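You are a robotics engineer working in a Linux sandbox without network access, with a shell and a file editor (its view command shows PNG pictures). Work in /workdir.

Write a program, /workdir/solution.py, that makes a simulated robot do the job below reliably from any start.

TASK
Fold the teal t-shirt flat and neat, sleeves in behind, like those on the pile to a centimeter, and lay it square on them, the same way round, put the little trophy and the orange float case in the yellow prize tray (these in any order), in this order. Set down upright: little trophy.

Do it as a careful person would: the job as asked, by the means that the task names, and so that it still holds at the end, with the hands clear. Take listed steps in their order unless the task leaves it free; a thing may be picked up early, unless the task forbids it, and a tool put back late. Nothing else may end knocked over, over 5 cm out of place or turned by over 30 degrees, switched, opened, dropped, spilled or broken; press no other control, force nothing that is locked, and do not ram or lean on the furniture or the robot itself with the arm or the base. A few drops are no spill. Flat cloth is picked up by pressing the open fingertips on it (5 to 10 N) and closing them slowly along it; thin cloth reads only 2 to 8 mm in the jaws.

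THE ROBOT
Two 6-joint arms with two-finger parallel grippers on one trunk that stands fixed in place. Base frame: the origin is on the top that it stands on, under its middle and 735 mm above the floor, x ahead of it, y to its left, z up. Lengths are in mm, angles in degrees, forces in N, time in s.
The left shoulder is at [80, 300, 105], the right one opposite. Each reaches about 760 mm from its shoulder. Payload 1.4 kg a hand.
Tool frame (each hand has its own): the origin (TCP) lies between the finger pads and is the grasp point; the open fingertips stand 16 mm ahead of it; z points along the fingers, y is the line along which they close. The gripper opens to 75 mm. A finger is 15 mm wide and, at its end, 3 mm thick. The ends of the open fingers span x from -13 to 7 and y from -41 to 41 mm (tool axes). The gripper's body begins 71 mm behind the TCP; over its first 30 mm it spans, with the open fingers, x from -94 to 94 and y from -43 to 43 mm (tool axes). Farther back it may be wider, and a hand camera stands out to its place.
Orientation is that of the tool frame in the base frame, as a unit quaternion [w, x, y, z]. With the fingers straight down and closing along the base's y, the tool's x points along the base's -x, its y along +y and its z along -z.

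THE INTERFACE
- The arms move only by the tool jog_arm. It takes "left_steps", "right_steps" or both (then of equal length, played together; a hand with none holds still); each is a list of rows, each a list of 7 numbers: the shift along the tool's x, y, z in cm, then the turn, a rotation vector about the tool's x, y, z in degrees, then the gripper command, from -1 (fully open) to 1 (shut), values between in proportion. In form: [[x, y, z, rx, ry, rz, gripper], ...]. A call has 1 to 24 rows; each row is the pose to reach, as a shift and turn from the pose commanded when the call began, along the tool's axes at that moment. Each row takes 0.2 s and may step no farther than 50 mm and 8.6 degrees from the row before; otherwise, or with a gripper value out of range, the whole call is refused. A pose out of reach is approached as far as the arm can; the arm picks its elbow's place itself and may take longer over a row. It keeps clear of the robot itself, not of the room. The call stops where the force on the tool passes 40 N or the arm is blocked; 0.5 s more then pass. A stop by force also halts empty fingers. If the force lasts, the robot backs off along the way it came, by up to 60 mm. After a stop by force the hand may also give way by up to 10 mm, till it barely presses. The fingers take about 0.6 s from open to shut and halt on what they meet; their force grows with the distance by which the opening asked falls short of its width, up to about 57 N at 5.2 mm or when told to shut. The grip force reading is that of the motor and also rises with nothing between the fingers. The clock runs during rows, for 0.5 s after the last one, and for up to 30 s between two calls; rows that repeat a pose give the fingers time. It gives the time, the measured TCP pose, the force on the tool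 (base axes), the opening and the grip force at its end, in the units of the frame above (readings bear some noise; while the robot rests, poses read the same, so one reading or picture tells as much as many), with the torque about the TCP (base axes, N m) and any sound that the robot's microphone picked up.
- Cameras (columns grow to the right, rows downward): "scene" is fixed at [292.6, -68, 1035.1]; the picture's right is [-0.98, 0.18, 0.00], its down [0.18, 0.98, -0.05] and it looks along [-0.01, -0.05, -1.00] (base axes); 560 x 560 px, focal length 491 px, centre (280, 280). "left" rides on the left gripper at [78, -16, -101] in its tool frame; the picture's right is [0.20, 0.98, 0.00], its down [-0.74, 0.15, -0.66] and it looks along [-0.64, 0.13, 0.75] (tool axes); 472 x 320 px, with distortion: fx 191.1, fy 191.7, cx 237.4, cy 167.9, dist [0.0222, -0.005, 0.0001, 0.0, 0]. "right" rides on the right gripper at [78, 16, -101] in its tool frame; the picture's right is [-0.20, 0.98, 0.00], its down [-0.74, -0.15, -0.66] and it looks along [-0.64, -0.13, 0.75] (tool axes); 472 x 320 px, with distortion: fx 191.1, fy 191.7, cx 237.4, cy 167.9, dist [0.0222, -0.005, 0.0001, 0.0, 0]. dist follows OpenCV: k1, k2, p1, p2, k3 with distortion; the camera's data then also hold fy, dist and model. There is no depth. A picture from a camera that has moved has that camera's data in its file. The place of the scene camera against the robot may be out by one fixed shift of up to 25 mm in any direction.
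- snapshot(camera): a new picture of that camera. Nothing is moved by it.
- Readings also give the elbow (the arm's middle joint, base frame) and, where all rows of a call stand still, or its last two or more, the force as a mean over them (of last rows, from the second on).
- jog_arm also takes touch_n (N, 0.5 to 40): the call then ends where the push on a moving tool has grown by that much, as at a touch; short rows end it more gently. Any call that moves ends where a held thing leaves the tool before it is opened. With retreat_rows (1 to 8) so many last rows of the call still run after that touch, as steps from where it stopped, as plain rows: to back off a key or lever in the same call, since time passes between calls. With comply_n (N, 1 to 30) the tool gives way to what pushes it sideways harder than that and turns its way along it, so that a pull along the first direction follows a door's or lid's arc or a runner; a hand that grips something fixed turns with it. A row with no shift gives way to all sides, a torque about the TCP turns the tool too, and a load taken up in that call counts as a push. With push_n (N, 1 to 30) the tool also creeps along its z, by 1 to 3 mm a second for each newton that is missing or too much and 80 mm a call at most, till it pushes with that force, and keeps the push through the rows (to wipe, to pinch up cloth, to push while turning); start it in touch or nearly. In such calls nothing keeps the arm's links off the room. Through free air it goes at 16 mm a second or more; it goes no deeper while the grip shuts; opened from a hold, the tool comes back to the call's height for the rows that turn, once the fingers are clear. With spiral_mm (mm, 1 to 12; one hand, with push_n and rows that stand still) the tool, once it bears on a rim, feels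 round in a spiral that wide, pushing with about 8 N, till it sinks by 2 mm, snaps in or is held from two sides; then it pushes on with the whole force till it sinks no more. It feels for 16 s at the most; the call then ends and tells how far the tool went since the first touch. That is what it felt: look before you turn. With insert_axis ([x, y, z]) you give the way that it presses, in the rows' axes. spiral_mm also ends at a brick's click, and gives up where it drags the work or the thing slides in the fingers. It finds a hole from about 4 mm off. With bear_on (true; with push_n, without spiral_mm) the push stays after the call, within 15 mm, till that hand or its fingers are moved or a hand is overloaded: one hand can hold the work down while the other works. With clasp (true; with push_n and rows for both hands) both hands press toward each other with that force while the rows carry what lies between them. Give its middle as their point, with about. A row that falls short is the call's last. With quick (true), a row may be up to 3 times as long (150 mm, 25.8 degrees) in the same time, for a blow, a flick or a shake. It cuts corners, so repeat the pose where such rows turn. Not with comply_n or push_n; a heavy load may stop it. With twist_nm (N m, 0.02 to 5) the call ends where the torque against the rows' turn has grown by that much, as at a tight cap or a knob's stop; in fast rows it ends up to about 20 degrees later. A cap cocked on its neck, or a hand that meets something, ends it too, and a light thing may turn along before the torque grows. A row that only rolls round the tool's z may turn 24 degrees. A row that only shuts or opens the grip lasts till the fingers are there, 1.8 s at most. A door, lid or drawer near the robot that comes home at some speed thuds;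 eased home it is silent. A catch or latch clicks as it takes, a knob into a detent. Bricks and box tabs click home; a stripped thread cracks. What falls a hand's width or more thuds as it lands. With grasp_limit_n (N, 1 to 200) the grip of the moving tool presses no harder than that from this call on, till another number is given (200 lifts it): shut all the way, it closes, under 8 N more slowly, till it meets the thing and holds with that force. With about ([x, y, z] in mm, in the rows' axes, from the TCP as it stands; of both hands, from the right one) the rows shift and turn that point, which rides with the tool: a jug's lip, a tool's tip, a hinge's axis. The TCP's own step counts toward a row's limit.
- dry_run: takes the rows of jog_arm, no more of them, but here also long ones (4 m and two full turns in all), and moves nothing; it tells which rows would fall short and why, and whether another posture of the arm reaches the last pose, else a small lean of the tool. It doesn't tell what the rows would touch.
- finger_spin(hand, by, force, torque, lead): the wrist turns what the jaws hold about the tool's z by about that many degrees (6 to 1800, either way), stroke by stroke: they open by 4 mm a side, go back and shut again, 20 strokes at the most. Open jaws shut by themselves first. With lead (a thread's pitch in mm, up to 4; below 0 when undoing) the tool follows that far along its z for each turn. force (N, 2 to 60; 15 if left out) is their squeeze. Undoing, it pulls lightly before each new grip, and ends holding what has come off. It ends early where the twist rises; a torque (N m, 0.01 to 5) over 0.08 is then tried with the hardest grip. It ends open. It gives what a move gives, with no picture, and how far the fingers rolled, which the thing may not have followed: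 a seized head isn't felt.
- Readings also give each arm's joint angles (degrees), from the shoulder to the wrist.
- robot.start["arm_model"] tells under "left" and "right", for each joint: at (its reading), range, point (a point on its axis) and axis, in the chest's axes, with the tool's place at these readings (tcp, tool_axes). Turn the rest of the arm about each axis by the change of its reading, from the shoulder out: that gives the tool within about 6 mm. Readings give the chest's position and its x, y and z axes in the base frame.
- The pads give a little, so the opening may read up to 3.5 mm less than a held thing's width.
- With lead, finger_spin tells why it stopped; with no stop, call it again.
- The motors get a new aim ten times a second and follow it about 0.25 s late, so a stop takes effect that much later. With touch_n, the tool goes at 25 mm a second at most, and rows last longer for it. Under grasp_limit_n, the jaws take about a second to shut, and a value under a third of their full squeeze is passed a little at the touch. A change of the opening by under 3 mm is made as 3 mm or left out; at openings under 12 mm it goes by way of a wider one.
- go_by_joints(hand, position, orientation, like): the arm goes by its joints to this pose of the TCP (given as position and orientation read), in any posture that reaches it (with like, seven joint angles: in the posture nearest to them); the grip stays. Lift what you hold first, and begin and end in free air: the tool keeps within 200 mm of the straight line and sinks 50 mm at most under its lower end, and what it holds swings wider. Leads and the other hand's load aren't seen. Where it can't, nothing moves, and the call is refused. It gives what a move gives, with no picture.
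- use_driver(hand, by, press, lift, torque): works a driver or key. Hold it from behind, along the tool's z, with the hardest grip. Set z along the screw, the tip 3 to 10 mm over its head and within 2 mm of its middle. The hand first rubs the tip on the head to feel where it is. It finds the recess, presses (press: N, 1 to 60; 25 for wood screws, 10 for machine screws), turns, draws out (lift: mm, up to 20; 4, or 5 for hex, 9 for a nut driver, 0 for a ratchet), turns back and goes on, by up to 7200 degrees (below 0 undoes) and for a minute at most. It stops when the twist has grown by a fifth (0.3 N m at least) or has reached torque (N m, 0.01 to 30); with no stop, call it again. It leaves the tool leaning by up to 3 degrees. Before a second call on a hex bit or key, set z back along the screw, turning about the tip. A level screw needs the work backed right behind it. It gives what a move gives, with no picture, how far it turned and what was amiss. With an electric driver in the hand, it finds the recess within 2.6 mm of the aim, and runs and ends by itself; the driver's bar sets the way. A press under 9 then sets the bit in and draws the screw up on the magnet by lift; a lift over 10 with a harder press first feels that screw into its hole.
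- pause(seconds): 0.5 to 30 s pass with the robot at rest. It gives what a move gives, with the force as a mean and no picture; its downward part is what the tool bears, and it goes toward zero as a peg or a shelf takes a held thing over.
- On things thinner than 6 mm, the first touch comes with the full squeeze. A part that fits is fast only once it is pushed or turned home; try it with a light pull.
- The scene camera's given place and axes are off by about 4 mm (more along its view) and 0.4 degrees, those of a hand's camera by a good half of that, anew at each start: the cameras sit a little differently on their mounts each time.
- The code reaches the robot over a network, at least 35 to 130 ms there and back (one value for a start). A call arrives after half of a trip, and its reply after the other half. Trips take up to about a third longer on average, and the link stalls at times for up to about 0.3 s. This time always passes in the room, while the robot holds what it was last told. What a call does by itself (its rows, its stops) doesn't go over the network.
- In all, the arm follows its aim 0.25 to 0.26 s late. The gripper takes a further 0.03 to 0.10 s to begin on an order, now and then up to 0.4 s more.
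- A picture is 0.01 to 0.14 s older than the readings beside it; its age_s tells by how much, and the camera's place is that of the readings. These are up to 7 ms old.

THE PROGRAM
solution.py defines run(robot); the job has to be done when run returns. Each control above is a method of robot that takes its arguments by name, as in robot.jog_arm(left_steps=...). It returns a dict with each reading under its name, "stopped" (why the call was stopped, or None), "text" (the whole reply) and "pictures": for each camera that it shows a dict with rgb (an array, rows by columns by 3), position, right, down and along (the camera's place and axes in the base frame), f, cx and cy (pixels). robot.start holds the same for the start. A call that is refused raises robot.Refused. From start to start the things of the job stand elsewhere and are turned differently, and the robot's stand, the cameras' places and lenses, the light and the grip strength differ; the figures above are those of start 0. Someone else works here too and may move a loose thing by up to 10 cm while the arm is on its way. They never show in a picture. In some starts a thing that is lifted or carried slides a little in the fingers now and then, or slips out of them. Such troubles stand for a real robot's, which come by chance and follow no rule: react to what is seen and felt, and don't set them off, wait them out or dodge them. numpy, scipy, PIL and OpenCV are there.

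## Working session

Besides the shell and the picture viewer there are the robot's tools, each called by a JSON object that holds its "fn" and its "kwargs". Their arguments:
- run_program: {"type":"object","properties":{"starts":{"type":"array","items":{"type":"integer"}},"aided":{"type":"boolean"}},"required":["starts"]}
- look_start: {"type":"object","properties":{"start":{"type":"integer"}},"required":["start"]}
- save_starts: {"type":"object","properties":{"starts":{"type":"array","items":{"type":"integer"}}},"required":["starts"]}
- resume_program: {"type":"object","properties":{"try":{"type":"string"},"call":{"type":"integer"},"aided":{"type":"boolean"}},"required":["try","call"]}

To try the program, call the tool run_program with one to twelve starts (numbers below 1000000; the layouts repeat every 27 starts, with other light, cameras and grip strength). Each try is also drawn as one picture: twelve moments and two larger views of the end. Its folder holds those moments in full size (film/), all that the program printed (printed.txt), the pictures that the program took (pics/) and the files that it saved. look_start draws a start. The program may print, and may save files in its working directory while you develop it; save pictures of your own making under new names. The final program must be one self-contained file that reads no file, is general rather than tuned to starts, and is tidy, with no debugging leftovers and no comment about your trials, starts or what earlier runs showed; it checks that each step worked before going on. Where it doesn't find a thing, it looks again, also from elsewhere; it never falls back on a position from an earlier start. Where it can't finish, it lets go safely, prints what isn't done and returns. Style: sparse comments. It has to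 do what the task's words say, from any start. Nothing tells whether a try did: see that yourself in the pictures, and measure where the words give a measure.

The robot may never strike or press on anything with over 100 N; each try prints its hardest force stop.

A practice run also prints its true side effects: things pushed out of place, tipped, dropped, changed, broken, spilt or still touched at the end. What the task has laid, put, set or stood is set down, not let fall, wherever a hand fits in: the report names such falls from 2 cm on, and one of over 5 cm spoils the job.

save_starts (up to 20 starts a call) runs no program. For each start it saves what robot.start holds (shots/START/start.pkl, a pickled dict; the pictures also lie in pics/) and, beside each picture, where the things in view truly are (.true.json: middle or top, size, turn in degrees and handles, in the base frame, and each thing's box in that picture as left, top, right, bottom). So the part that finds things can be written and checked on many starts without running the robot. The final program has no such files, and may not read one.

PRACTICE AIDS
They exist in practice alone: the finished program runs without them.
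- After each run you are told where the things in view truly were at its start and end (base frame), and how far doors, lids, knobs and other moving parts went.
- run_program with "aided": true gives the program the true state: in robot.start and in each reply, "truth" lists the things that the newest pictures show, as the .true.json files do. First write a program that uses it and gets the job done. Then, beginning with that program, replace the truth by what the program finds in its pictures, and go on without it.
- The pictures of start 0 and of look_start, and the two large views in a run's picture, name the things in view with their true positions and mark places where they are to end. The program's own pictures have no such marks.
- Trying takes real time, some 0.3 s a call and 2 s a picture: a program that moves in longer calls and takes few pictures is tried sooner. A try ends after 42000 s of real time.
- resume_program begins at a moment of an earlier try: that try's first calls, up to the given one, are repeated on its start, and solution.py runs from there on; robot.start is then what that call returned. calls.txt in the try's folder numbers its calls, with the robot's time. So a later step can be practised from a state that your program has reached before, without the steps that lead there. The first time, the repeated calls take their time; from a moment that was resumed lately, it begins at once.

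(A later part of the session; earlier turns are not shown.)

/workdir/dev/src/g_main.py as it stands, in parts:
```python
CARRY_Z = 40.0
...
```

```bash
cd /workdir; N=4 python3 dev/ol.py 052 6 9 14 16 19 22 0 7 11 12 20 24; grep -H "CORN\|edge gap" runs/052_start*/log.txt | sed 's/runs.052_//; s/.log.txt:\[[0-9]*\]//' | cut -c1-220
```

```text
  6 L   99/ 104 R  -95/-101 W  194 F  125 C -110 len  235 | yawL   7.7 yawR   6.8 yawF   5.4 | before [  -6. -278.] -1.3 gap 6.0 centre [26. -0.] top 81.0
  9 L   93/ 100 R -106/-112 W  199 F  110 C  -99 len  209 | yawL   7.8 yawR  -4.2 yawF   6.1 | before [ -13. -271.] -3.2 gap 6.7 centre [ 31. -43.] top 82.0
 14 L  101/ 108 R  -85/ -90 W  187 F  123 C -107 len  231 | yawL   6.5 yawR   4.8 yawF   8.3 | before [   1. -266.] 2.9 gap 5.9 centre [22.  3.] top 82.0
 16 L   89/  96 R  -95/ -97 W  184 F  113 C -103 len  216 | yawL  -1.7 yawR   0.7 yawF   2.7 | before [ -11. -272.] -3.9 gap 7.5 centre [16. -5.] top 78.0
 19 L   88/ 107 R  -96/-100 W  184 F  120 C -114 len  233 | yawL   2.9 yawR   1.9 yawF   2.3 | before [ -12. -279.] -2.2 gap 6.6 centre [19. -6.] top 74.0
 22 L   98/  99 R -101/-109 W  198 F  121 C -100 len  221 | yawL   4.7 yawR   6.0 yawF   3.0 | before [  -5. -275.] -1.7 gap 7.2 centre [21. -5.] top 78.0
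  0 L  101/ 105 R  -90/-101 W  191 F  116 C -107 len  222 | yawL  -2.9 yawR  -4.7 yawF  -3.5 | before [ -10. -270.] -0.5 gap 5.3 centre [16. -3.] top 81.0
  7 L  102/ 103 R  -87/ -89 W  189 F  113 C -113 len  226 | yawL   1.9 yawR   1.6 yawF   0.6 | before [ -13. -271.] -0.1 gap 6.3 centre [19.  2.] top 76.0
 11 L  101/ 111 R  -92/ -95 W  192 F  114 C -113 len  227 | yawL  -2.5 yawR   1.5 yawF   0.9 | before [  -3. -271.] -1.2 gap 6.9 centre [15. -2.] top 79.0
 12 L   89/ 103 R -105/-113 W  193 F  117 C -101 len  218 | yawL   6.2 yawR   6.2 yawF  14.8 | before [  -1. -272.] 1.7 gap 4.5 centre [ 23. -28.] top 86.0
 20 L   94/ 104 R  -87/ -93 W  181 F  nan C -115 len  nan | yawL   6.5 yawR   5.0 yawF   nan | before [  -7. -271.] -2.8 gap 4.6 centre [25.  2.] top 86.0
 24 L   91/ 112 R  -98/ -99 W  189 F  115 C -111 len  226 | yawL  -3.8 yawR  -0.4 yawF  -3.3 | before [  -7. -274.] -0.5 gap 6.1 centre [14. -2.] top 76.0
start0 CORN size [227.2 187.8]
start0 CORN before [-117 -336    9] [ 102 -367   11] [ 100 -182   30] [-106 -201   13] neck [-111. -282.    2.] hem [ -78. -296.   10.  -72. -257.   14.] top 33.0 pile [-0.8 -1.8] 1
start0 edge gap 5.3 z -1.0733109565665035 [-3.7  4.3  1.9]
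start0 CORN edge [-118 -334    8] [ 102 -364   12] [  91 -179   30] [-101 -194   10] neck [-111. -278.    2.] hem [ -78. -295.   10.  -73. -254.   13.] top 33.0 pile [-0.8 -1.8] 1
start0 CORN hand [ 7.6 67.4] 65.5553809456988
start0 CORN laid [-98 -74  53] [ 105 -106   60] [112  80  66] [-88  84  49] neck [-101.    0.   43.] hem [-70. -24.  52. -59.  25.  54.] top 81.0 pile [-0.8 -1.8] 1
start11 CORN size [231.1 186.6]
start11 CORN before [ -97 -361   12] [ 107 -362   10] [ 113 -188    5] [-112 -197   12] neck [-111. -271.    2.] hem [ -63. -296.    9.  -66. -254.    7.] top 32.0 pile [-1.2 -1.3] 1
start11 edge gap 6.9 z -1.0843594534051313 [-0.1  6.4  2. ]
start11 CORN edge [ -98 -359   13] [ 108 -361   11] [ 108 -182    4] [-110 -189    9] neck [-111. -268.    2.] hem [ -62. -295.    8.  -66. -252.    8.] top 33.0 pile [-1.2 -1.3] 1
start11 CORN hand [ 7.8 68.4] 69.83449822157644
start11 CORN laid [-93 -98  50] [113 -93  52] [111  83  45] [-99  84  45] neck [-105.    1.   43.] hem [-57. -26.  50. -59.  20.  50.] top 79.0 pile [-1.2 -1.3] 1
start12 CORN size [227.1 176.8]
start12 CORN before [ -98 -362    3] [ 107 -355    9] [ 102 -187   25] [-101 -200   10] neck [-110. -271.    2.] hem [ -72. -286.   10.  -72. -225.   12.] top 44.0 pile [0.6 0.6] 0
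start12 edge gap 4.5 z 0 [-1.4  1.5  6.5]
start12 CORN edge [ -98 -360    3] [ 108 -354   10] [  98 -184   25] [ -96 -193    6] neck [-109. -268.    2.] hem [ -72. -286.   10.  -70. -224.   12.] top 42.0 pile [0.6 0.6] 0
start12 CORN hand [ 6.1 57.9] 57.18701859747764
start12 CORN laid [   0 -167    2] [128 -92  58] [78 79 72] [-90  30  64] neck [-85.  -5.  45.] hem [ -36. -114.   17.  -17.  -21.   43.] top 86.0 pile [0.6 0.6] 0
start14 CORN size [227.5 182.9]
start14 CORN before [ -92 -353   23] [ 113 -355   21] [ 111 -181   17] [-107 -197   15] neck [-107. -267.    2.] hem [ -62. -290.   10.  -67. -247.   10.] top 35.0 pile [ 0.1 -3.2] 0
start14 edge gap 5.9 z -1.2621207620721773 [-2.7  5.8  1.2]
start14 CORN edge [ -92 -350   23] [ 114 -348   25] [ 100 -173   14] [-121 -210    7] neck [-107. -263.    2.] hem [ -62. -287.   10.  -67. -244.    9.] top 37.0 pile [ 0.1 -3.2] 0
start14 CORN hand [13.5 67.5] 66.53624676797199
start14 CORN laid [-78 -92  60] [128 -78  60] [109  94  51] [-89  80  43] neck [-96.   0.  43.] hem [-54. -26.  51. -59.  20.  53.] top 82.0 pile [ 0.1 -3.2] 0
start16 CORN size [223.  181.1]
start16 CORN before [ -90 -348   31] [ 104 -361    9] [ 108 -188   20] [-103 -189   21] neck [-100. -262.    2.] hem [ -71. -290.   17.  -75. -259.   12.] top 33.0 pile [0.3 1.4] 2
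start16 edge gap 7.5 z -2.3176448035414037 [0.3 4.1 0.5]
start16 CORN edge [ -91 -346   31] [ 105 -359   10] [ 101 -184   20] [ -98 -182   17] neck [-100. -260.    2.] hem [ -71. -288.   17.  -74. -256.   12.] top 33.0 pile [0.3 1.4] 2
start16 CORN hand [16.6 61.6] 63.416371390896465
start16 CORN laid [-78 -95  64] [117 -86  51] [105  89  56] [-95  76  48] neck [-90.  -1.  46.] hem [-67. -39.  59. -64.   9.  58.] top 78.0 pile [0.2 2.4] 2
start19 CORN size [229.7 182.7]
start19 CORN before [-106 -350   16] [ 104 -363   15] [ 109 -186   16] [-114 -196   17] neck [-115. -276.    2.] hem [ -75. -293.    9.  -66. -268.    9.] top 32.0 pile [-1.7  4.3] 2
start19 edge gap 6.6 z 0 [1.1 4.4 5.6]
start19 CORN edge [-106 -348   16] [ 104 -361   16] [ 105 -184   17] [-107 -190   15] neck [-114. -272.    2.] hem [ -75. -292.   10.  -66. -267.    9.] top 32.0 pile [-1.7  4.3] 2
start19 CORN hand [15.9 61.9] 64.21596098505947
start19 CORN laid [-91 -84  58] [119 -84  63] [113  93  53] [-102   77   43] neck [-100.   -3.   43.] hem [-61. -26.  51. -52.   1.  51.] top 74.0 pile [-1.7  4.3] 2
start20 CORN size [233.4 178.4]
start20 CORN before [-106 -358    4] [  97 -358   29] [ 112 -198    6] [-110 -189    9] neck [-117. -270.    2.] hem [ -67. -279.    9.  -65. -261.   10.] top 49.0 pile [ 0.  -0.6] 1
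start20 edge gap 4.6 z -2.256477317872696 [-0.7  6.6  1.9]
start20 CORN edge [-106 -356    5] [  96 -356   30] [ 110 -196    7] [-104 -179    7] neck [-116. -267.    2.] hem [ -66. -278.    9.  -65. -260.    9.] top 50.0 pile [ 0.  -0.6] 1
start20 CORN hand [ 7.6 65.6] 65.74236196600852
start20 CORN laid [ -72 -102   45] [129 -69  65] [110  98  51] [-102   72   45] neck [-95. -17.  43.] hem [-45. -15.  51. -45.   7.  51.] top 86.0 pile [ 0.  -0.6] 1
start22 CORN size [223.4 188.6]
start22 CORN before [ -94 -353   28] [ 106 -361   14] [ 108 -184    6] [-104 -189   21] neck [-105. -264.    2.] hem [ -74. -291.   14.  -74. -250.   10.] top 37.0 pile [-1.7 -0.3] 0
start22 edge gap 7.2 z -1.9087637114414218 [-0.4  4.9  1.1]
start22 CORN edge [ -93 -352   28] [ 106 -357   15] [ 103 -180    8] [ -98 -182   16] neck [-104. -261.    2.] hem [ -74. -289.   14.  -74. -246.   11.] top 37.0 pile [-1.7 -0.3] 0
start22 CORN hand [15.  65.9] 67.73575486414848
start22 CORN laid [-74 -99  68] [118 -87  63] [109  96  47] [-95  74  49] neck [-94.  -7.  43.] hem [-61. -32.  52. -61.  16.  53.] top 78.0 pile [-1.5  1.7] 1
start24 CORN size [227.7 184.3]
start24 CORN before [ -99 -358   18] [ 103 -357   20] [ 110 -192    5] [-107 -192   12] neck [-109. -275.    2.] hem [ -74. -275.   10.  -68. -253.    9.] top 33.0 pile [0.2 3.5] 1
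start24 edge gap 6.1 z 0 [0.2 2.9 5.3]
start24 CORN edge [ -99 -356   19] [ 103 -355   21] [ 107 -190    5] [ -98 -182    9] neck [-109. -272.    2.] hem [ -74. -274.   10.  -67. -251.    9.] top 33.0 pile [0.2 3.5] 1
start24 CORN hand [ 8.9 63.1] 64.10853791649537
start24 CORN laid [-93 -87  57] [110 -88  61] [113  81  51] [-93  89  52] neck [-102.   -1.   43.] hem [-69.  -7.  51. -58.  29.  50.] top 76.0 pile [0.2 3.5] 1
start6 CORN size [231.8 183.2]
start6 CORN before [-108 -362   13] [ 105 -371   18] [ 106 -195   15] [-112 -199    8] neck [-113. -270.    2.] hem [ -62. -291.   10.  -65. -265.   11.] top 38.0 pile [-0.8  1.6] 0
start6 edge gap 6.0 z -1.597596398632291 [0.2 7.  1.7]
start6 CORN edge [-107 -357   14] [ 105 -365   19] [ 101 -189   15] [-107 -188    6] neck [-113. -265.    2.] hem [ -62. -287.   10.  -64. -260.   10.] top 37.0 pile [-0.8  1.6] 0
start6 CORN hand [17.2 68. ] 68.62287384773293
start6 CORN laid [ -74 -101   53] [136 -77  52] [106  95  73] [-94  78  46] neck [-95.  -7.  43.] hem [-43. -23.  50. -44.  12.  52.] top 81.0 pile [-0.8  1.6] 0
start7 CORN size [232.8 182.6]
start7 CORN before [ -99 -352   12] [ 106 -360   19] [ 106 -183   15] [-116 -197   12] neck [-114. -272.    2.] hem [ -60. -293.   10.  -73. -251.   10.] top 32.0 pile [ 2. -2.] 1
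start7 edge gap 6.3 z -2.3212758867728844 [-0.1  7.4  0.2]
start7 CORN edge [ -99 -349   12] [ 105 -357   10] [ 101 -177   16] [-110 -184   10] neck [-114. -266.    2.] hem [ -61. -290.    9.  -73. -247.   10.] top 34.0 pile [ 2. -2.] 1
start7 CORN hand [ 6.2 70.1] 69.38326616684535
start7 CORN laid [-88 -88  57] [118 -90  52] [118  89  54] [-95  88  50] neck [-99.   3.  43.] hem [-48. -21.  50. -56.  28.  51.] top 76.0 pile [ 1.6 -1. ] 1
start9 CORN size [228.6 182. ]
start9 CORN before [-100 -346   27] [  96 -365   17] [ 109 -191    4] [-104 -189   15] neck [-112. -276.    7.] hem [ -81. -288.   16.  -70. -265.   10.] top 40.0 pile [-0.6 -1.1] 0
start9 edge gap 6.7 z 0 [-0.9  8.6  4.5]
start9 CORN edge [-100 -344   28] [  97 -360   20] [ 103 -185    7] [-101 -181   11] neck [-111. -274.    5.] hem [ -81. -286.   16.  -70. -263.   10.] top 40.0 pile [-0.6 -1.1] 0
start9 CORN hand [14.6 68.2] 67.97825479176237
start9 CORN laid [-81 -76  47] [  47 -193    2] [148 -81  54] [ 8 89 58] neck [-75. -24.  50.] hem [ -19. -145.   16.  -35. -125.   16.] top 82.0 pile [-0.6 -1.1] 1
numpy/lib/_nanfunctions_impl.py:1406: RuntimeWarning: All-NaN slice encountered
  return _nanquantile_unchecked(
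```

View /workdir/dev/o.png

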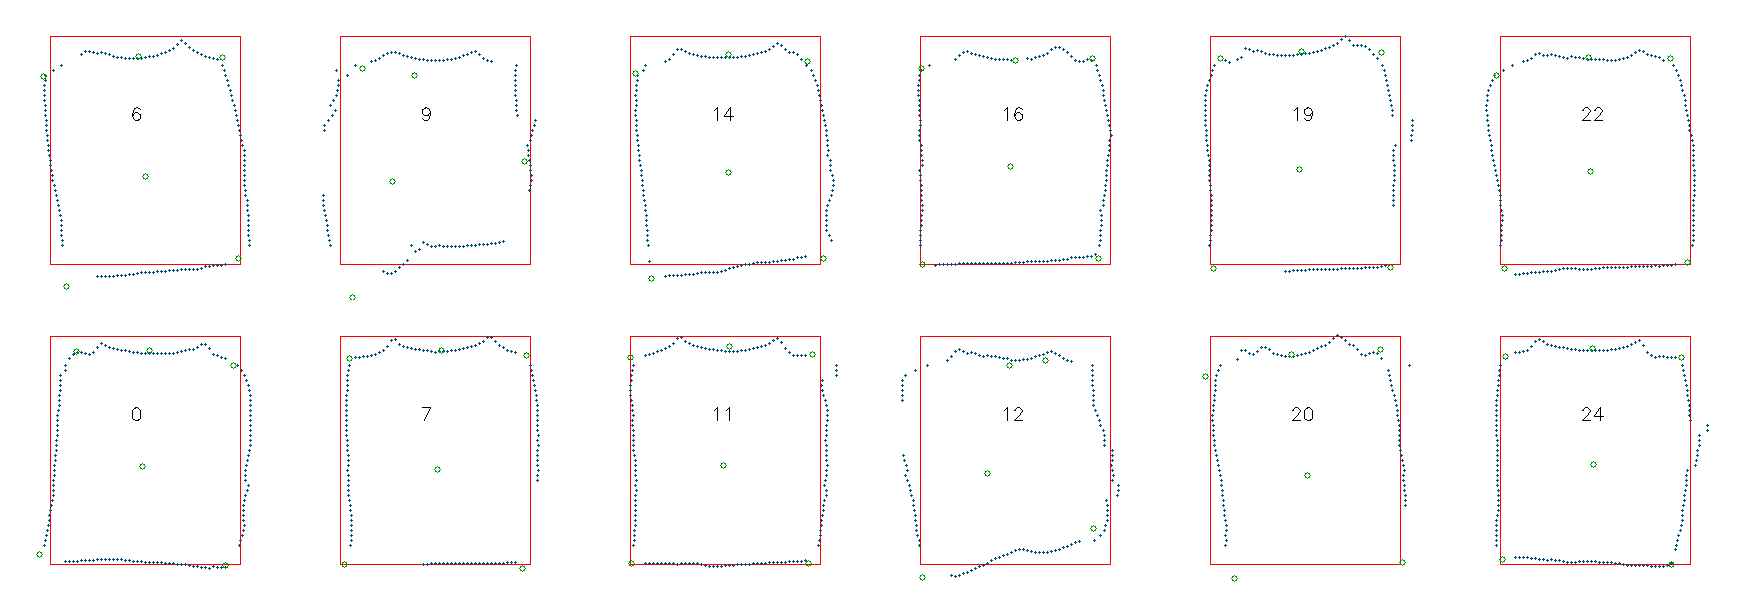

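```bash
cd /workdir
ls runs/052_start9/v | sed -n 1,200p | grep png | tr '\n' ' '; cat > /tmp/mont.py <<'E'
import cv2,sys,numpy as np
cols=int(sys.argv[1]); fs=sys.argv[2:]
ims=[]
for f in fs:
    im=cv2.imread(f)
    if im.shape[0]!=320: im=cv2.copyMakeBorder(cv2.resize(im,(320,320)),0,0,0,152,0)
    cv2.putText(im,f.split('/')[-3][-11:]+' '+f.split('/')[-1][:-4],(5,312),0,0.5,(0,255,255),1); ims.append(im)
while len(ims)%cols: ims.append(ims[0]*0)
cv2.imwrite('/workdir/dev/o.png',np.vstack([np.hstack(ims[i:i+cols]) for i in range(0,len(ims),cols)]))
E
cp /tmp/mont.py dev/mont.py; python3 dev/mont.py 4 $(for s in 9 12 20 7; do ls runs/052_start$s/v/*l_edge.png runs/052_start$s/v/*l_over.png; done | sort -s -t/ -k2,2 )
```

```text
01_l_first.png 02_l_first.png 03_l_packet.png 04_l_packet.png 05_l_packet.png 06_S_survey.png 07_l_miss.png 08_S_held.png 09_l_held.png 10_S_flap.png 11_l_flap.png 12_S_held.png 13_r_held.png 14_S_flap.png 15_r_flap.png 16_S_halfheld.png 17_S_half.png 18_S_packet.png 19_l_packet.png 20_l_packet.png 21_l_packet.png 22_S_packet.png 23_l_packet.png 24_l_packet.png 25_l_packet.png 26_l_packet.png 27_l_packet.png 28_l_packet.png 29_S_packet.png 30_l_packet.png 31_l_packet.png 32_l_packet.png 33_S_before.png 34_l_edge.png 35_S_edge.png 36_l_over.png 37_l_over.png 38_l_over.png 39_S_laid.png 40_l_packet.png 41_l_packet.png 42_l_packet.png 43_l_packet.png 44_S_survey.png 45_r_close_trophy.png 46_r_close_trophy.png 47_r_tray.png 48_r_tray.png 49_r_set.png 50_S_survey.png 51_r_into.png 52_r_close_case.png 53_r_close_case.png 54_r_tray.png 55_r_tray.png 56_r_set.png 57_S_survey.png 58_r_into.png 
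```

View /workdir/dev/o.png

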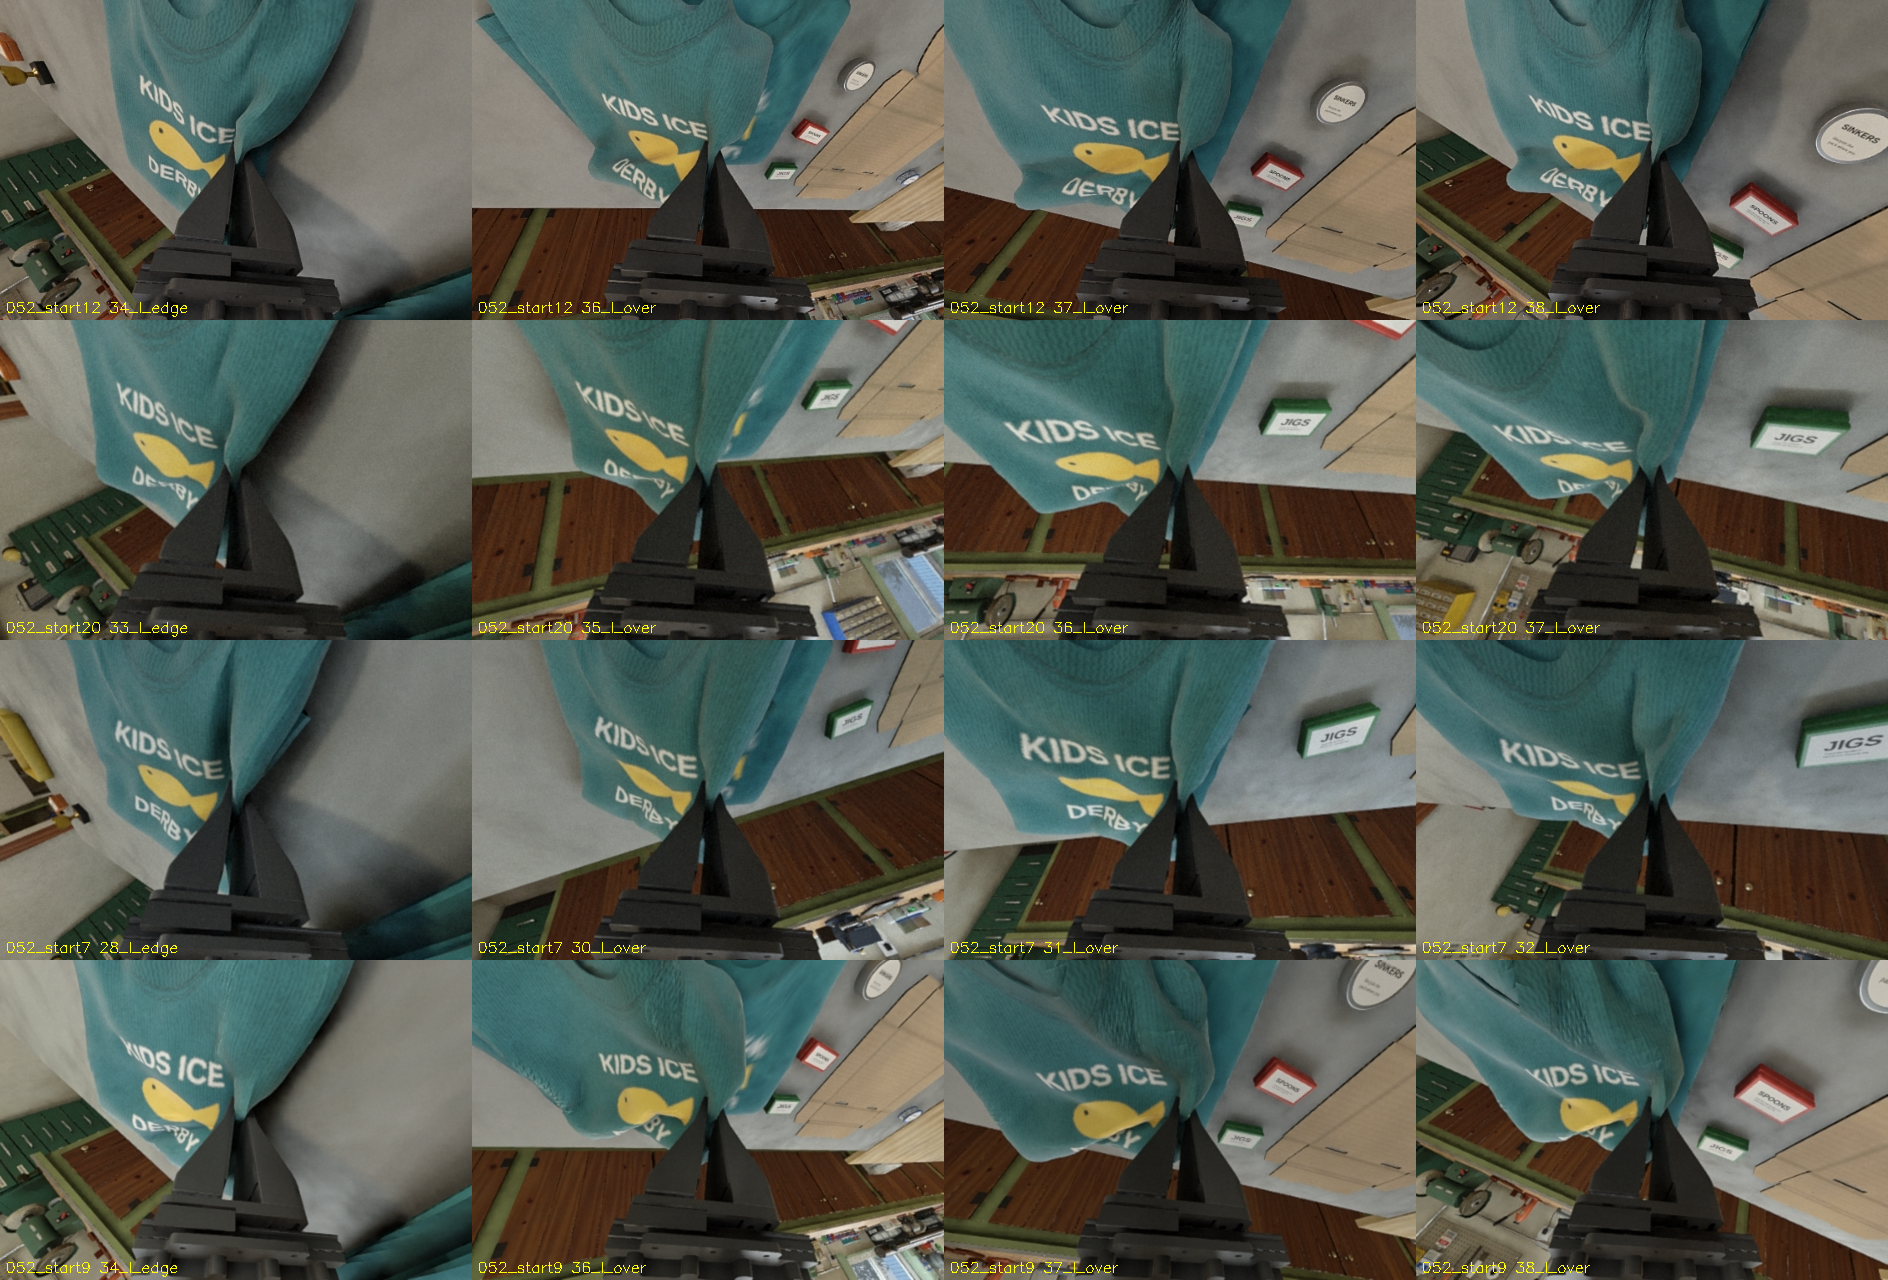

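```bash
cd /workdir; for s in 9 12 19 24 7 11 0 20; do echo == $s; grep -B6 -A9 "edge gap" runs/052_start$s/log.txt | grep "aim=\|edge gap" | cut -c1-150; done
```

```text
== 9
[4376]  t=204.2 l aim=[471.4 262.   93.5] d=[ 2.1 -1.9 -1.4] dr=[ 0.4 -0.4 -0.3] F=[-4.5 -0.4 -0.5] gap=70.1 gf=0.1 
[4378]  t=205.0 l aim=[471.4 262.   58.5] d=[-1.  -1.6 -1.7] dr=[ 0.1  0.3 -0.4] F=[-12.7   0.1  -4. ] gap=48.0 gf=0.1 
[4381]  t=205.8 l aim=[471.4 262.   43.5] d=[-0.4 -0.1  0.1] dr=[ 0.1  0.2 -0. ] F=[-2.7 -0.1 -0.3] gap=48.0 gf=0.1 
[4410]  t=206.9 l aim=[471.4 262.    3.5] d=[0.8 1.6 0.3] dr=[0.1 0.  0.1] F=[ 6.9 -0.3  6.4] gap=48.0 gf=0.9 
[4872]  t=214.8 l aim=[473.1 241.6   2.3] d=[-0.6  5.3  2.2] dr=[0.5 0.4 0.4] F=[1.5 2.4 6.8] gap=6.7 gf=10.7 
[4872] edge gap 6.7 z 0 [-0.9  8.6  4.5]
[5141]  t=218.7 l aim=[460.8 427.1 122. ] d=[ 1.  -1.8 -6.2] dr=[ 1.3 -5.2  0.2] F=[-6.5 -1.1 -4.4] gap=6.0 gf=8.1 
[5337]  t=220.9 l aim=[451.4 509.5  72. ] d=[-0.4 -0.1  1.2] dr=[ 3.6 -7.5  0.1] F=[0.4 0.4 1.2] gap=6.0 gf=8.2 
[5516]  t=222.4 l aim=[449.7 524.4  56. ] d=[-0.4  0.1  3.8] dr=[  8.8 -15.5   0.2] F=[-1.  -2.5  1. ] gap=6.0 gf=7.6 
== 12
[4686]  t=209.1 l aim=[372.5  88.9  93.5] d=[ 1.4 -0.7  0.5] dr=[-0.1 -0.9 -0.3] F=[-1.3  1.2 -0.3] gap=70.2 gf=0.0 
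[4690]  t=210.3 l aim=[372.5  88.9  58.5] d=[0.4 0.  2.5] dr=[ 0.1 -0.3 -0.1] F=[-0.5 -0.1  0.5] gap=48.1 gf=0.1 
[4693]  t=211.1 l aim=[372.5  88.9  43.5] d=[-0.2  0.3  2.4] dr=[ 0.1 -0.3 -0.1] F=[ 1.4 -1.   2.2] gap=48.1 gf=0.2 
[4727]  t=212.3 l aim=[372.5  88.9   3.5] d=[0.  0.4 3.2] dr=[-0.2 -0.1 -0.1] F=[-8.   3.7  2.4] gap=48.1 gf=0.1 
[4990]  t=215.3 l aim=[375.3  68.6   2.3] d=[-0.9 -1.8  4.2] dr=[-0.7  0.2 -0.3] F=[0.6 0.2 7.8] gap=4.5 gf=56.5 
[4990] edge gap 4.5 z 0 [-1.4  1.5  6.5]
[5352]  t=219.3 l aim=[361.6 257.2 122. ] d=[ 1.2 -5.4 -3.6] dr=[-1.5 -2.8  0.3] F=[ 1.1 -0.6 -0.5] gap=4.3 gf=57.0 
[5587]  t=221.0 l aim=[354.1 329.   72. ] d=[-0.2  2.8  1.6] dr=[ 0.1 -0.1  0. ] F=[3.4 0.1 0.7] gap=4.3 gf=57.1 
[5783]  t=222.2 l aim=[352.5 343.9  56. ] d=[-0.9  0.6  0.4] dr=[ 0.2 -0.1 -0. ] F=[-6.7 -4.9 -1.7] gap=4.3 gf=57.3 
== 19
[4684]  t=220.9 l aim=[413.  234.1  93.5] d=[2.5 4.4 1.7] dr=[ 0.1 -0.7 -0.1] F=[6.8 0.6 3.5] gap=70.1 gf=0.1 
[4689]  t=222.2 l aim=[413.  234.1  58.5] d=[-0.6  0.7 -0.4] dr=[ 0.2 -0.4 -0.2] F=[1.9 1.2 0.1] gap=48.2 gf=0.0 
[4693]  t=223.1 l aim=[413.  234.1  43.5] d=[-0.7  1.1  1.9] dr=[ 0.2 -0.5 -0.2] F=[ 2.  -0.9  3. ] gap=48.2 gf=0.0 
[4722]  t=224.3 l aim=[413.  234.1   3.5] d=[-0.3  0.1  0.6] dr=[ 0.4  0.1 -0. ] F=[4.3 0.  3.9] gap=48.2 gf=0.1 
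[5290]  t=232.2 l aim=[411.5 213.7   2.3] d=[0.9 1.2 3.3] dr=[ 0.6 -0.3  0.6] F=[-0.4  0.9  7.8] gap=6.6 gf=15.7 
[5290] edge gap 6.6 z 0 [1.1 4.4 5.6]
[5823]  t=236.2 l aim=[432.4 400.7 122. ] d=[-0.7 -2.7 -0.3] dr=[ 0.8 -3.5  0.1] F=[ 7.5 -0.5  1.9] gap=6.3 gf=13.8 
[6079]  t=238.1 l aim=[437.6 479.7  72. ] d=[ 1.1 -2.7  2.3] dr=[ 3.3 -7.   0.2] F=[1.4 0.4 2.7] gap=6.4 gf=13.5 
[6154]  t=239.5 l aim=[438.6 494.7  56. ] d=[ 0.8 -2.3  2.9] dr=[  8.  -16.5   0.1] F=[-4.4 -4.8 -0.1] gap=6.4 gf=14.0 
== 24
[4427]  t=191.6 l aim=[360.7 186.1  93.5] d=[ 1.6  0.3 -0. ] dr=[ 0.1 -0.7  0. ] F=[ 2.2 -0.3  1.6] gap=69.4 gf=0.1 
[4430]  t=192.4 l aim=[360.7 186.1  58.5] d=[ 1.6  0.6 -0.7] dr=[ 0.  -0.2  0. ] F=[-3.6  1.3 -0.1] gap=47.4 gf=0.0 
[4433]  t=193.1 l aim=[360.7 186.1  43.5] d=[ 0.6 -0.8  0.2] dr=[ 0.  -0.3 -0.2] F=[ 1.6 -0.8  1.2] gap=47.4 gf=0.1 
[4470]  t=194.3 l aim=[360.7 186.1   3.5] d=[-1.9  0.   1.3] dr=[ 0.2 -0.  -0.1] F=[ 4.5 -0.9  5.2] gap=47.4 gf=0.5 
[5029]  t=202.2 l aim=[360.2 165.6   2.3] d=[ 0.1 -0.4  3. ] dr=[ 0.2 -0.7  0.1] F=[ 0.7 -0.4  7.9] gap=6.1 gf=29.4 
[5029] edge gap 6.1 z 0 [0.2 2.9 5.3]
[5437]  t=206.1 l aim=[372.7 347.3 122. ] d=[-2.7 -5.2 -4.4] dr=[-0.8  0.7  0.1] F=[-3.7 -1.9 -2.6] gap=5.4 gf=56.7 
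[5682]  t=207.8 l aim=[375.2 426.4  72. ] d=[-2.1  3.5  1.2] dr=[0.1 0.1 0. ] F=[-9.3 -5.3 -3.3] gap=5.4 gf=56.7 
[5877]  t=209.0 l aim=[375.7 441.4  56. ] d=[ 1.8 -1.   2.3] dr=[ 1.8 -3.1  0.1] F=[-4.6 -3.6 -0.3] gap=5.4 gf=57.1 
== 7
[4351]  t=197.2 l aim=[401.9 156.2  93.5] d=[ 0.6 -2.2  1.9] dr=[ 0.  -0.9  0.2] F=[ 1.5 -1.1  1.7] gap=70.1 gf=0.1 
[4354]  t=198.0 l aim=[401.9 156.2  58.5] d=[-0.1 -0.2  2.2] dr=[ 0.1 -0.2  0.2] F=[ 9.1 -3.3  3.1] gap=48.3 gf=0.0 
[4357]  t=198.8 l aim=[401.9 156.2  43.5] d=[ 0.7 -1.   2.2] dr=[ 0.1 -0.3  0.2] F=[-2.   1.1  2.3] gap=48.3 gf=0.0 
[4378]  t=200.0 l aim=[401.9 156.2   3.5] d=[-1.   1.3 -2.3] dr=[ 0.4 -0.   0.2] F=[ 8.7 -3.3  3.2] gap=48.3 gf=0.2 
[4747]  t=207.9 l aim=[394.2 137.2  -0. ] d=[-1.3  4.4  0.2] dr=[0.8 0.1 0.2] F=[-1.6  0.7  5.2] gap=6.3 gf=22.2 
[4747] edge gap 6.3 z -2.3212758867728844 [-0.1  7.4  0.2]
[5056]  t=211.6 l aim=[475.7 300.2 122. ] d=[-1.  -1.9 -1.8] dr=[-0.5 -0.  -0.1] F=[ 4.7 -2.1  1. ] gap=4.8 gf=54.1 
[5207]  t=213.7 l aim=[508.7 377.9  72. ] d=[-2.  0.  0.] dr=[  1.9 -10.3   0.1] F=[-7.8 -1.7 -1.9] gap=4.8 gf=54.1 
[5417]  t=215.2 l aim=[514.6 391.7  56. ] d=[-0.4  0.9  1.5] dr=[  4.9 -22.9   0.1] F=[-7.6 -3.3 -1.3] gap=4.8 gf=54.1 
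== 11
[4597]  t=220.6 l aim=[368.4 190.7  93.5] d=[-0.3  0.   1.2] dr=[ 0.1 -0.4 -0.3] F=[-11.   3.  -4.] gap=70.1 gf=0.1 
[4601]  t=221.9 l aim=[368.4 190.7  58.5] d=[-0.3 -0.1  0.4] dr=[-0.  -0.3 -0.2] F=[ 0.4 -0.4  0.6] gap=48.2 gf=0.1 
[4604]  t=222.6 l aim=[368.4 190.7  43.5] d=[0.6 0.2 1.6] dr=[-0.  -0.3 -0.2] F=[ 0.1 -0.1  1.4] gap=48.2 gf=0.1 
[4628]  t=223.8 l aim=[368.4 190.7   3.5] d=[-0.9  0.1 -1.1] dr=[ 0.4  0.3 -0.3] F=[ 8.  -0.9  2. ] gap=48.2 gf=0.0 
[5147]  t=231.6 l aim=[363.4 170.8   1.2] d=[-0.9  3.2  0.8] dr=[0.7 0.2 0.1] F=[-1.   0.   5.5] gap=6.9 gf=20.8 
[5147] edge gap 6.9 z -1.0843594534051313 [-0.1  6.4  2. ]
[5475]  t=235.2 l aim=[410.1 346.2 122. ] d=[-1.4 -3.7 -0.2] dr=[-0.1  0.2  0.2] F=[-2.7 -0.1  0.7] gap=6.2 gf=16.8 
[5761]  t=237.0 l aim=[430.5 428.5  72. ] d=[0.9 2.3 2.3] dr=[ 0.5 -0.9 -0. ] F=[-13.7  -5.2  -4.9] gap=6.2 gf=17.2 
[5961]  t=238.3 l aim=[434.2 443.1  56. ] d=[ 0.4 -1.6  2.9] dr=[  4.3 -11.5  -0. ] F=[5.7 1.2 3.6] gap=6.2 gf=17.4 
== 0
[4489]  t=200.9 l aim=[430.6 240.6  93.5] d=[ 2.4 -1.8 -1.5] dr=[ 0.3 -0.8 -0.4] F=[-8.2 -0.1 -3.1] gap=70.4 gf=0.0 
[4494]  t=202.2 l aim=[430.6 240.6  58.5] d=[ 0.6 -0.7 -0.7] dr=[-0.  -0.2 -0.1] F=[ 1.5 -0.1  1.6] gap=48.4 gf=0.0 
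[4498]  t=203.1 l aim=[430.6 240.6  43.5] d=[-0.  -0.1  1. ] dr=[-0.  -0.4 -0.1] F=[ 5.8 -1.1  2. ] gap=48.4 gf=0.1 
[4531]  t=204.3 l aim=[430.6 240.6   3.5] d=[-1.6  1.2 -1.1] dr=[ 0.1  0.  -0.1] F=[ 6.5 -0.6  2.3] gap=48.4 gf=0.2 
[4714]  t=207.5 l aim=[432.9 220.2   1.2] d=[-3.3  1.   0.7] dr=[0.4 0.7 0.2] F=[-7.7 -0.7  6.7] gap=5.3 gf=57.3 
[4714] edge gap 5.3 z -1.0733109565665035 [-3.7  4.3  1.9]
[4983]  t=211.5 l aim=[424.6 403.8 122. ] d=[-2.  -3.8 -5.6] dr=[-0.9  0.6  0.2] F=[ 1.6 -0.5 -0.3] gap=5.3 gf=57.2 
[5157]  t=213.4 l aim=[416.6 483.9  72. ] d=[0.1 0.9 0.5] dr=[ 0.1  0.  -0. ] F=[-8.5 -5.6 -3.5] gap=5.3 gf=56.6 
[5254]  t=214.8 l aim=[415.1 498.8  56. ] d=[0.5 1.9 3. ] dr=[ 4.3 -6.7  0.1] F=[-3.3 -4.4  0.8] gap=5.3 gf=57.2 
== 20
[4630]  t=211.5 l aim=[506.6 251.   93.6] d=[ 4.8 -2.8 -2.2] dr=[ 0.3 -1.1 -0.4] F=[-7.9 -1.3 -4. ] gap=70.0 gf=0.0 
[4634]  t=212.5 l aim=[506.6 251.   58.6] d=[-0.5 -0.2  1.3] dr=[-0.5 -5.  -0.2] F=[-7.2 -0.2 -2.3] gap=48.2 gf=0.1 
[4638]  t=213.6 l aim=[506.6 251.   43.6] d=[-0.5 -1.4  1.7] dr=[-0.3 -3.5 -0.1] F=[-15.2   1.3  -4.3] gap=48.2 gf=0.1 
[4672]  t=214.9 l aim=[506.6 251.    3.6] d=[-1.9 -0.3 -2.3] dr=[-0.   0.4 -0.2] F=[14.2 -0.7  4.5] gap=48.2 gf=0.1 
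[4886]  t=218.6 l aim=[504.9 230.6   0. ] d=[-1.2  3.3  1.9] dr=[0.  0.6 0.3] F=[-3.5 -0.2  6.4] gap=4.6 gf=53.3 
[4886] edge gap 4.6 z -2.256477317872696 [-0.7  6.6  1.9]
[5237]  t=223.0 l aim=[519.5 415.3 122. ] d=[-1.1 -4.1 -6.1] dr=[  3.1 -15.4  -0.4] F=[-2.2 -0.9 -1.8] gap=4.3 gf=53.0 
[5533]  t=225.5 l aim=[523.7 496.   72. ] d=[-0.9  1.9  2. ] dr=[  8.6 -20.4   0.2] F=[-8.3 -3.7 -1.2] gap=4.3 gf=52.7 
[5803]  t=227.3 l aim=[524.4 510.9  56. ] d=[ 0.6 -0.2  2.7] dr=[ 13.6 -29.7   0.3] F=[-7.1 -5.8 -2.6] gap=4.3 gf=52.8 
```

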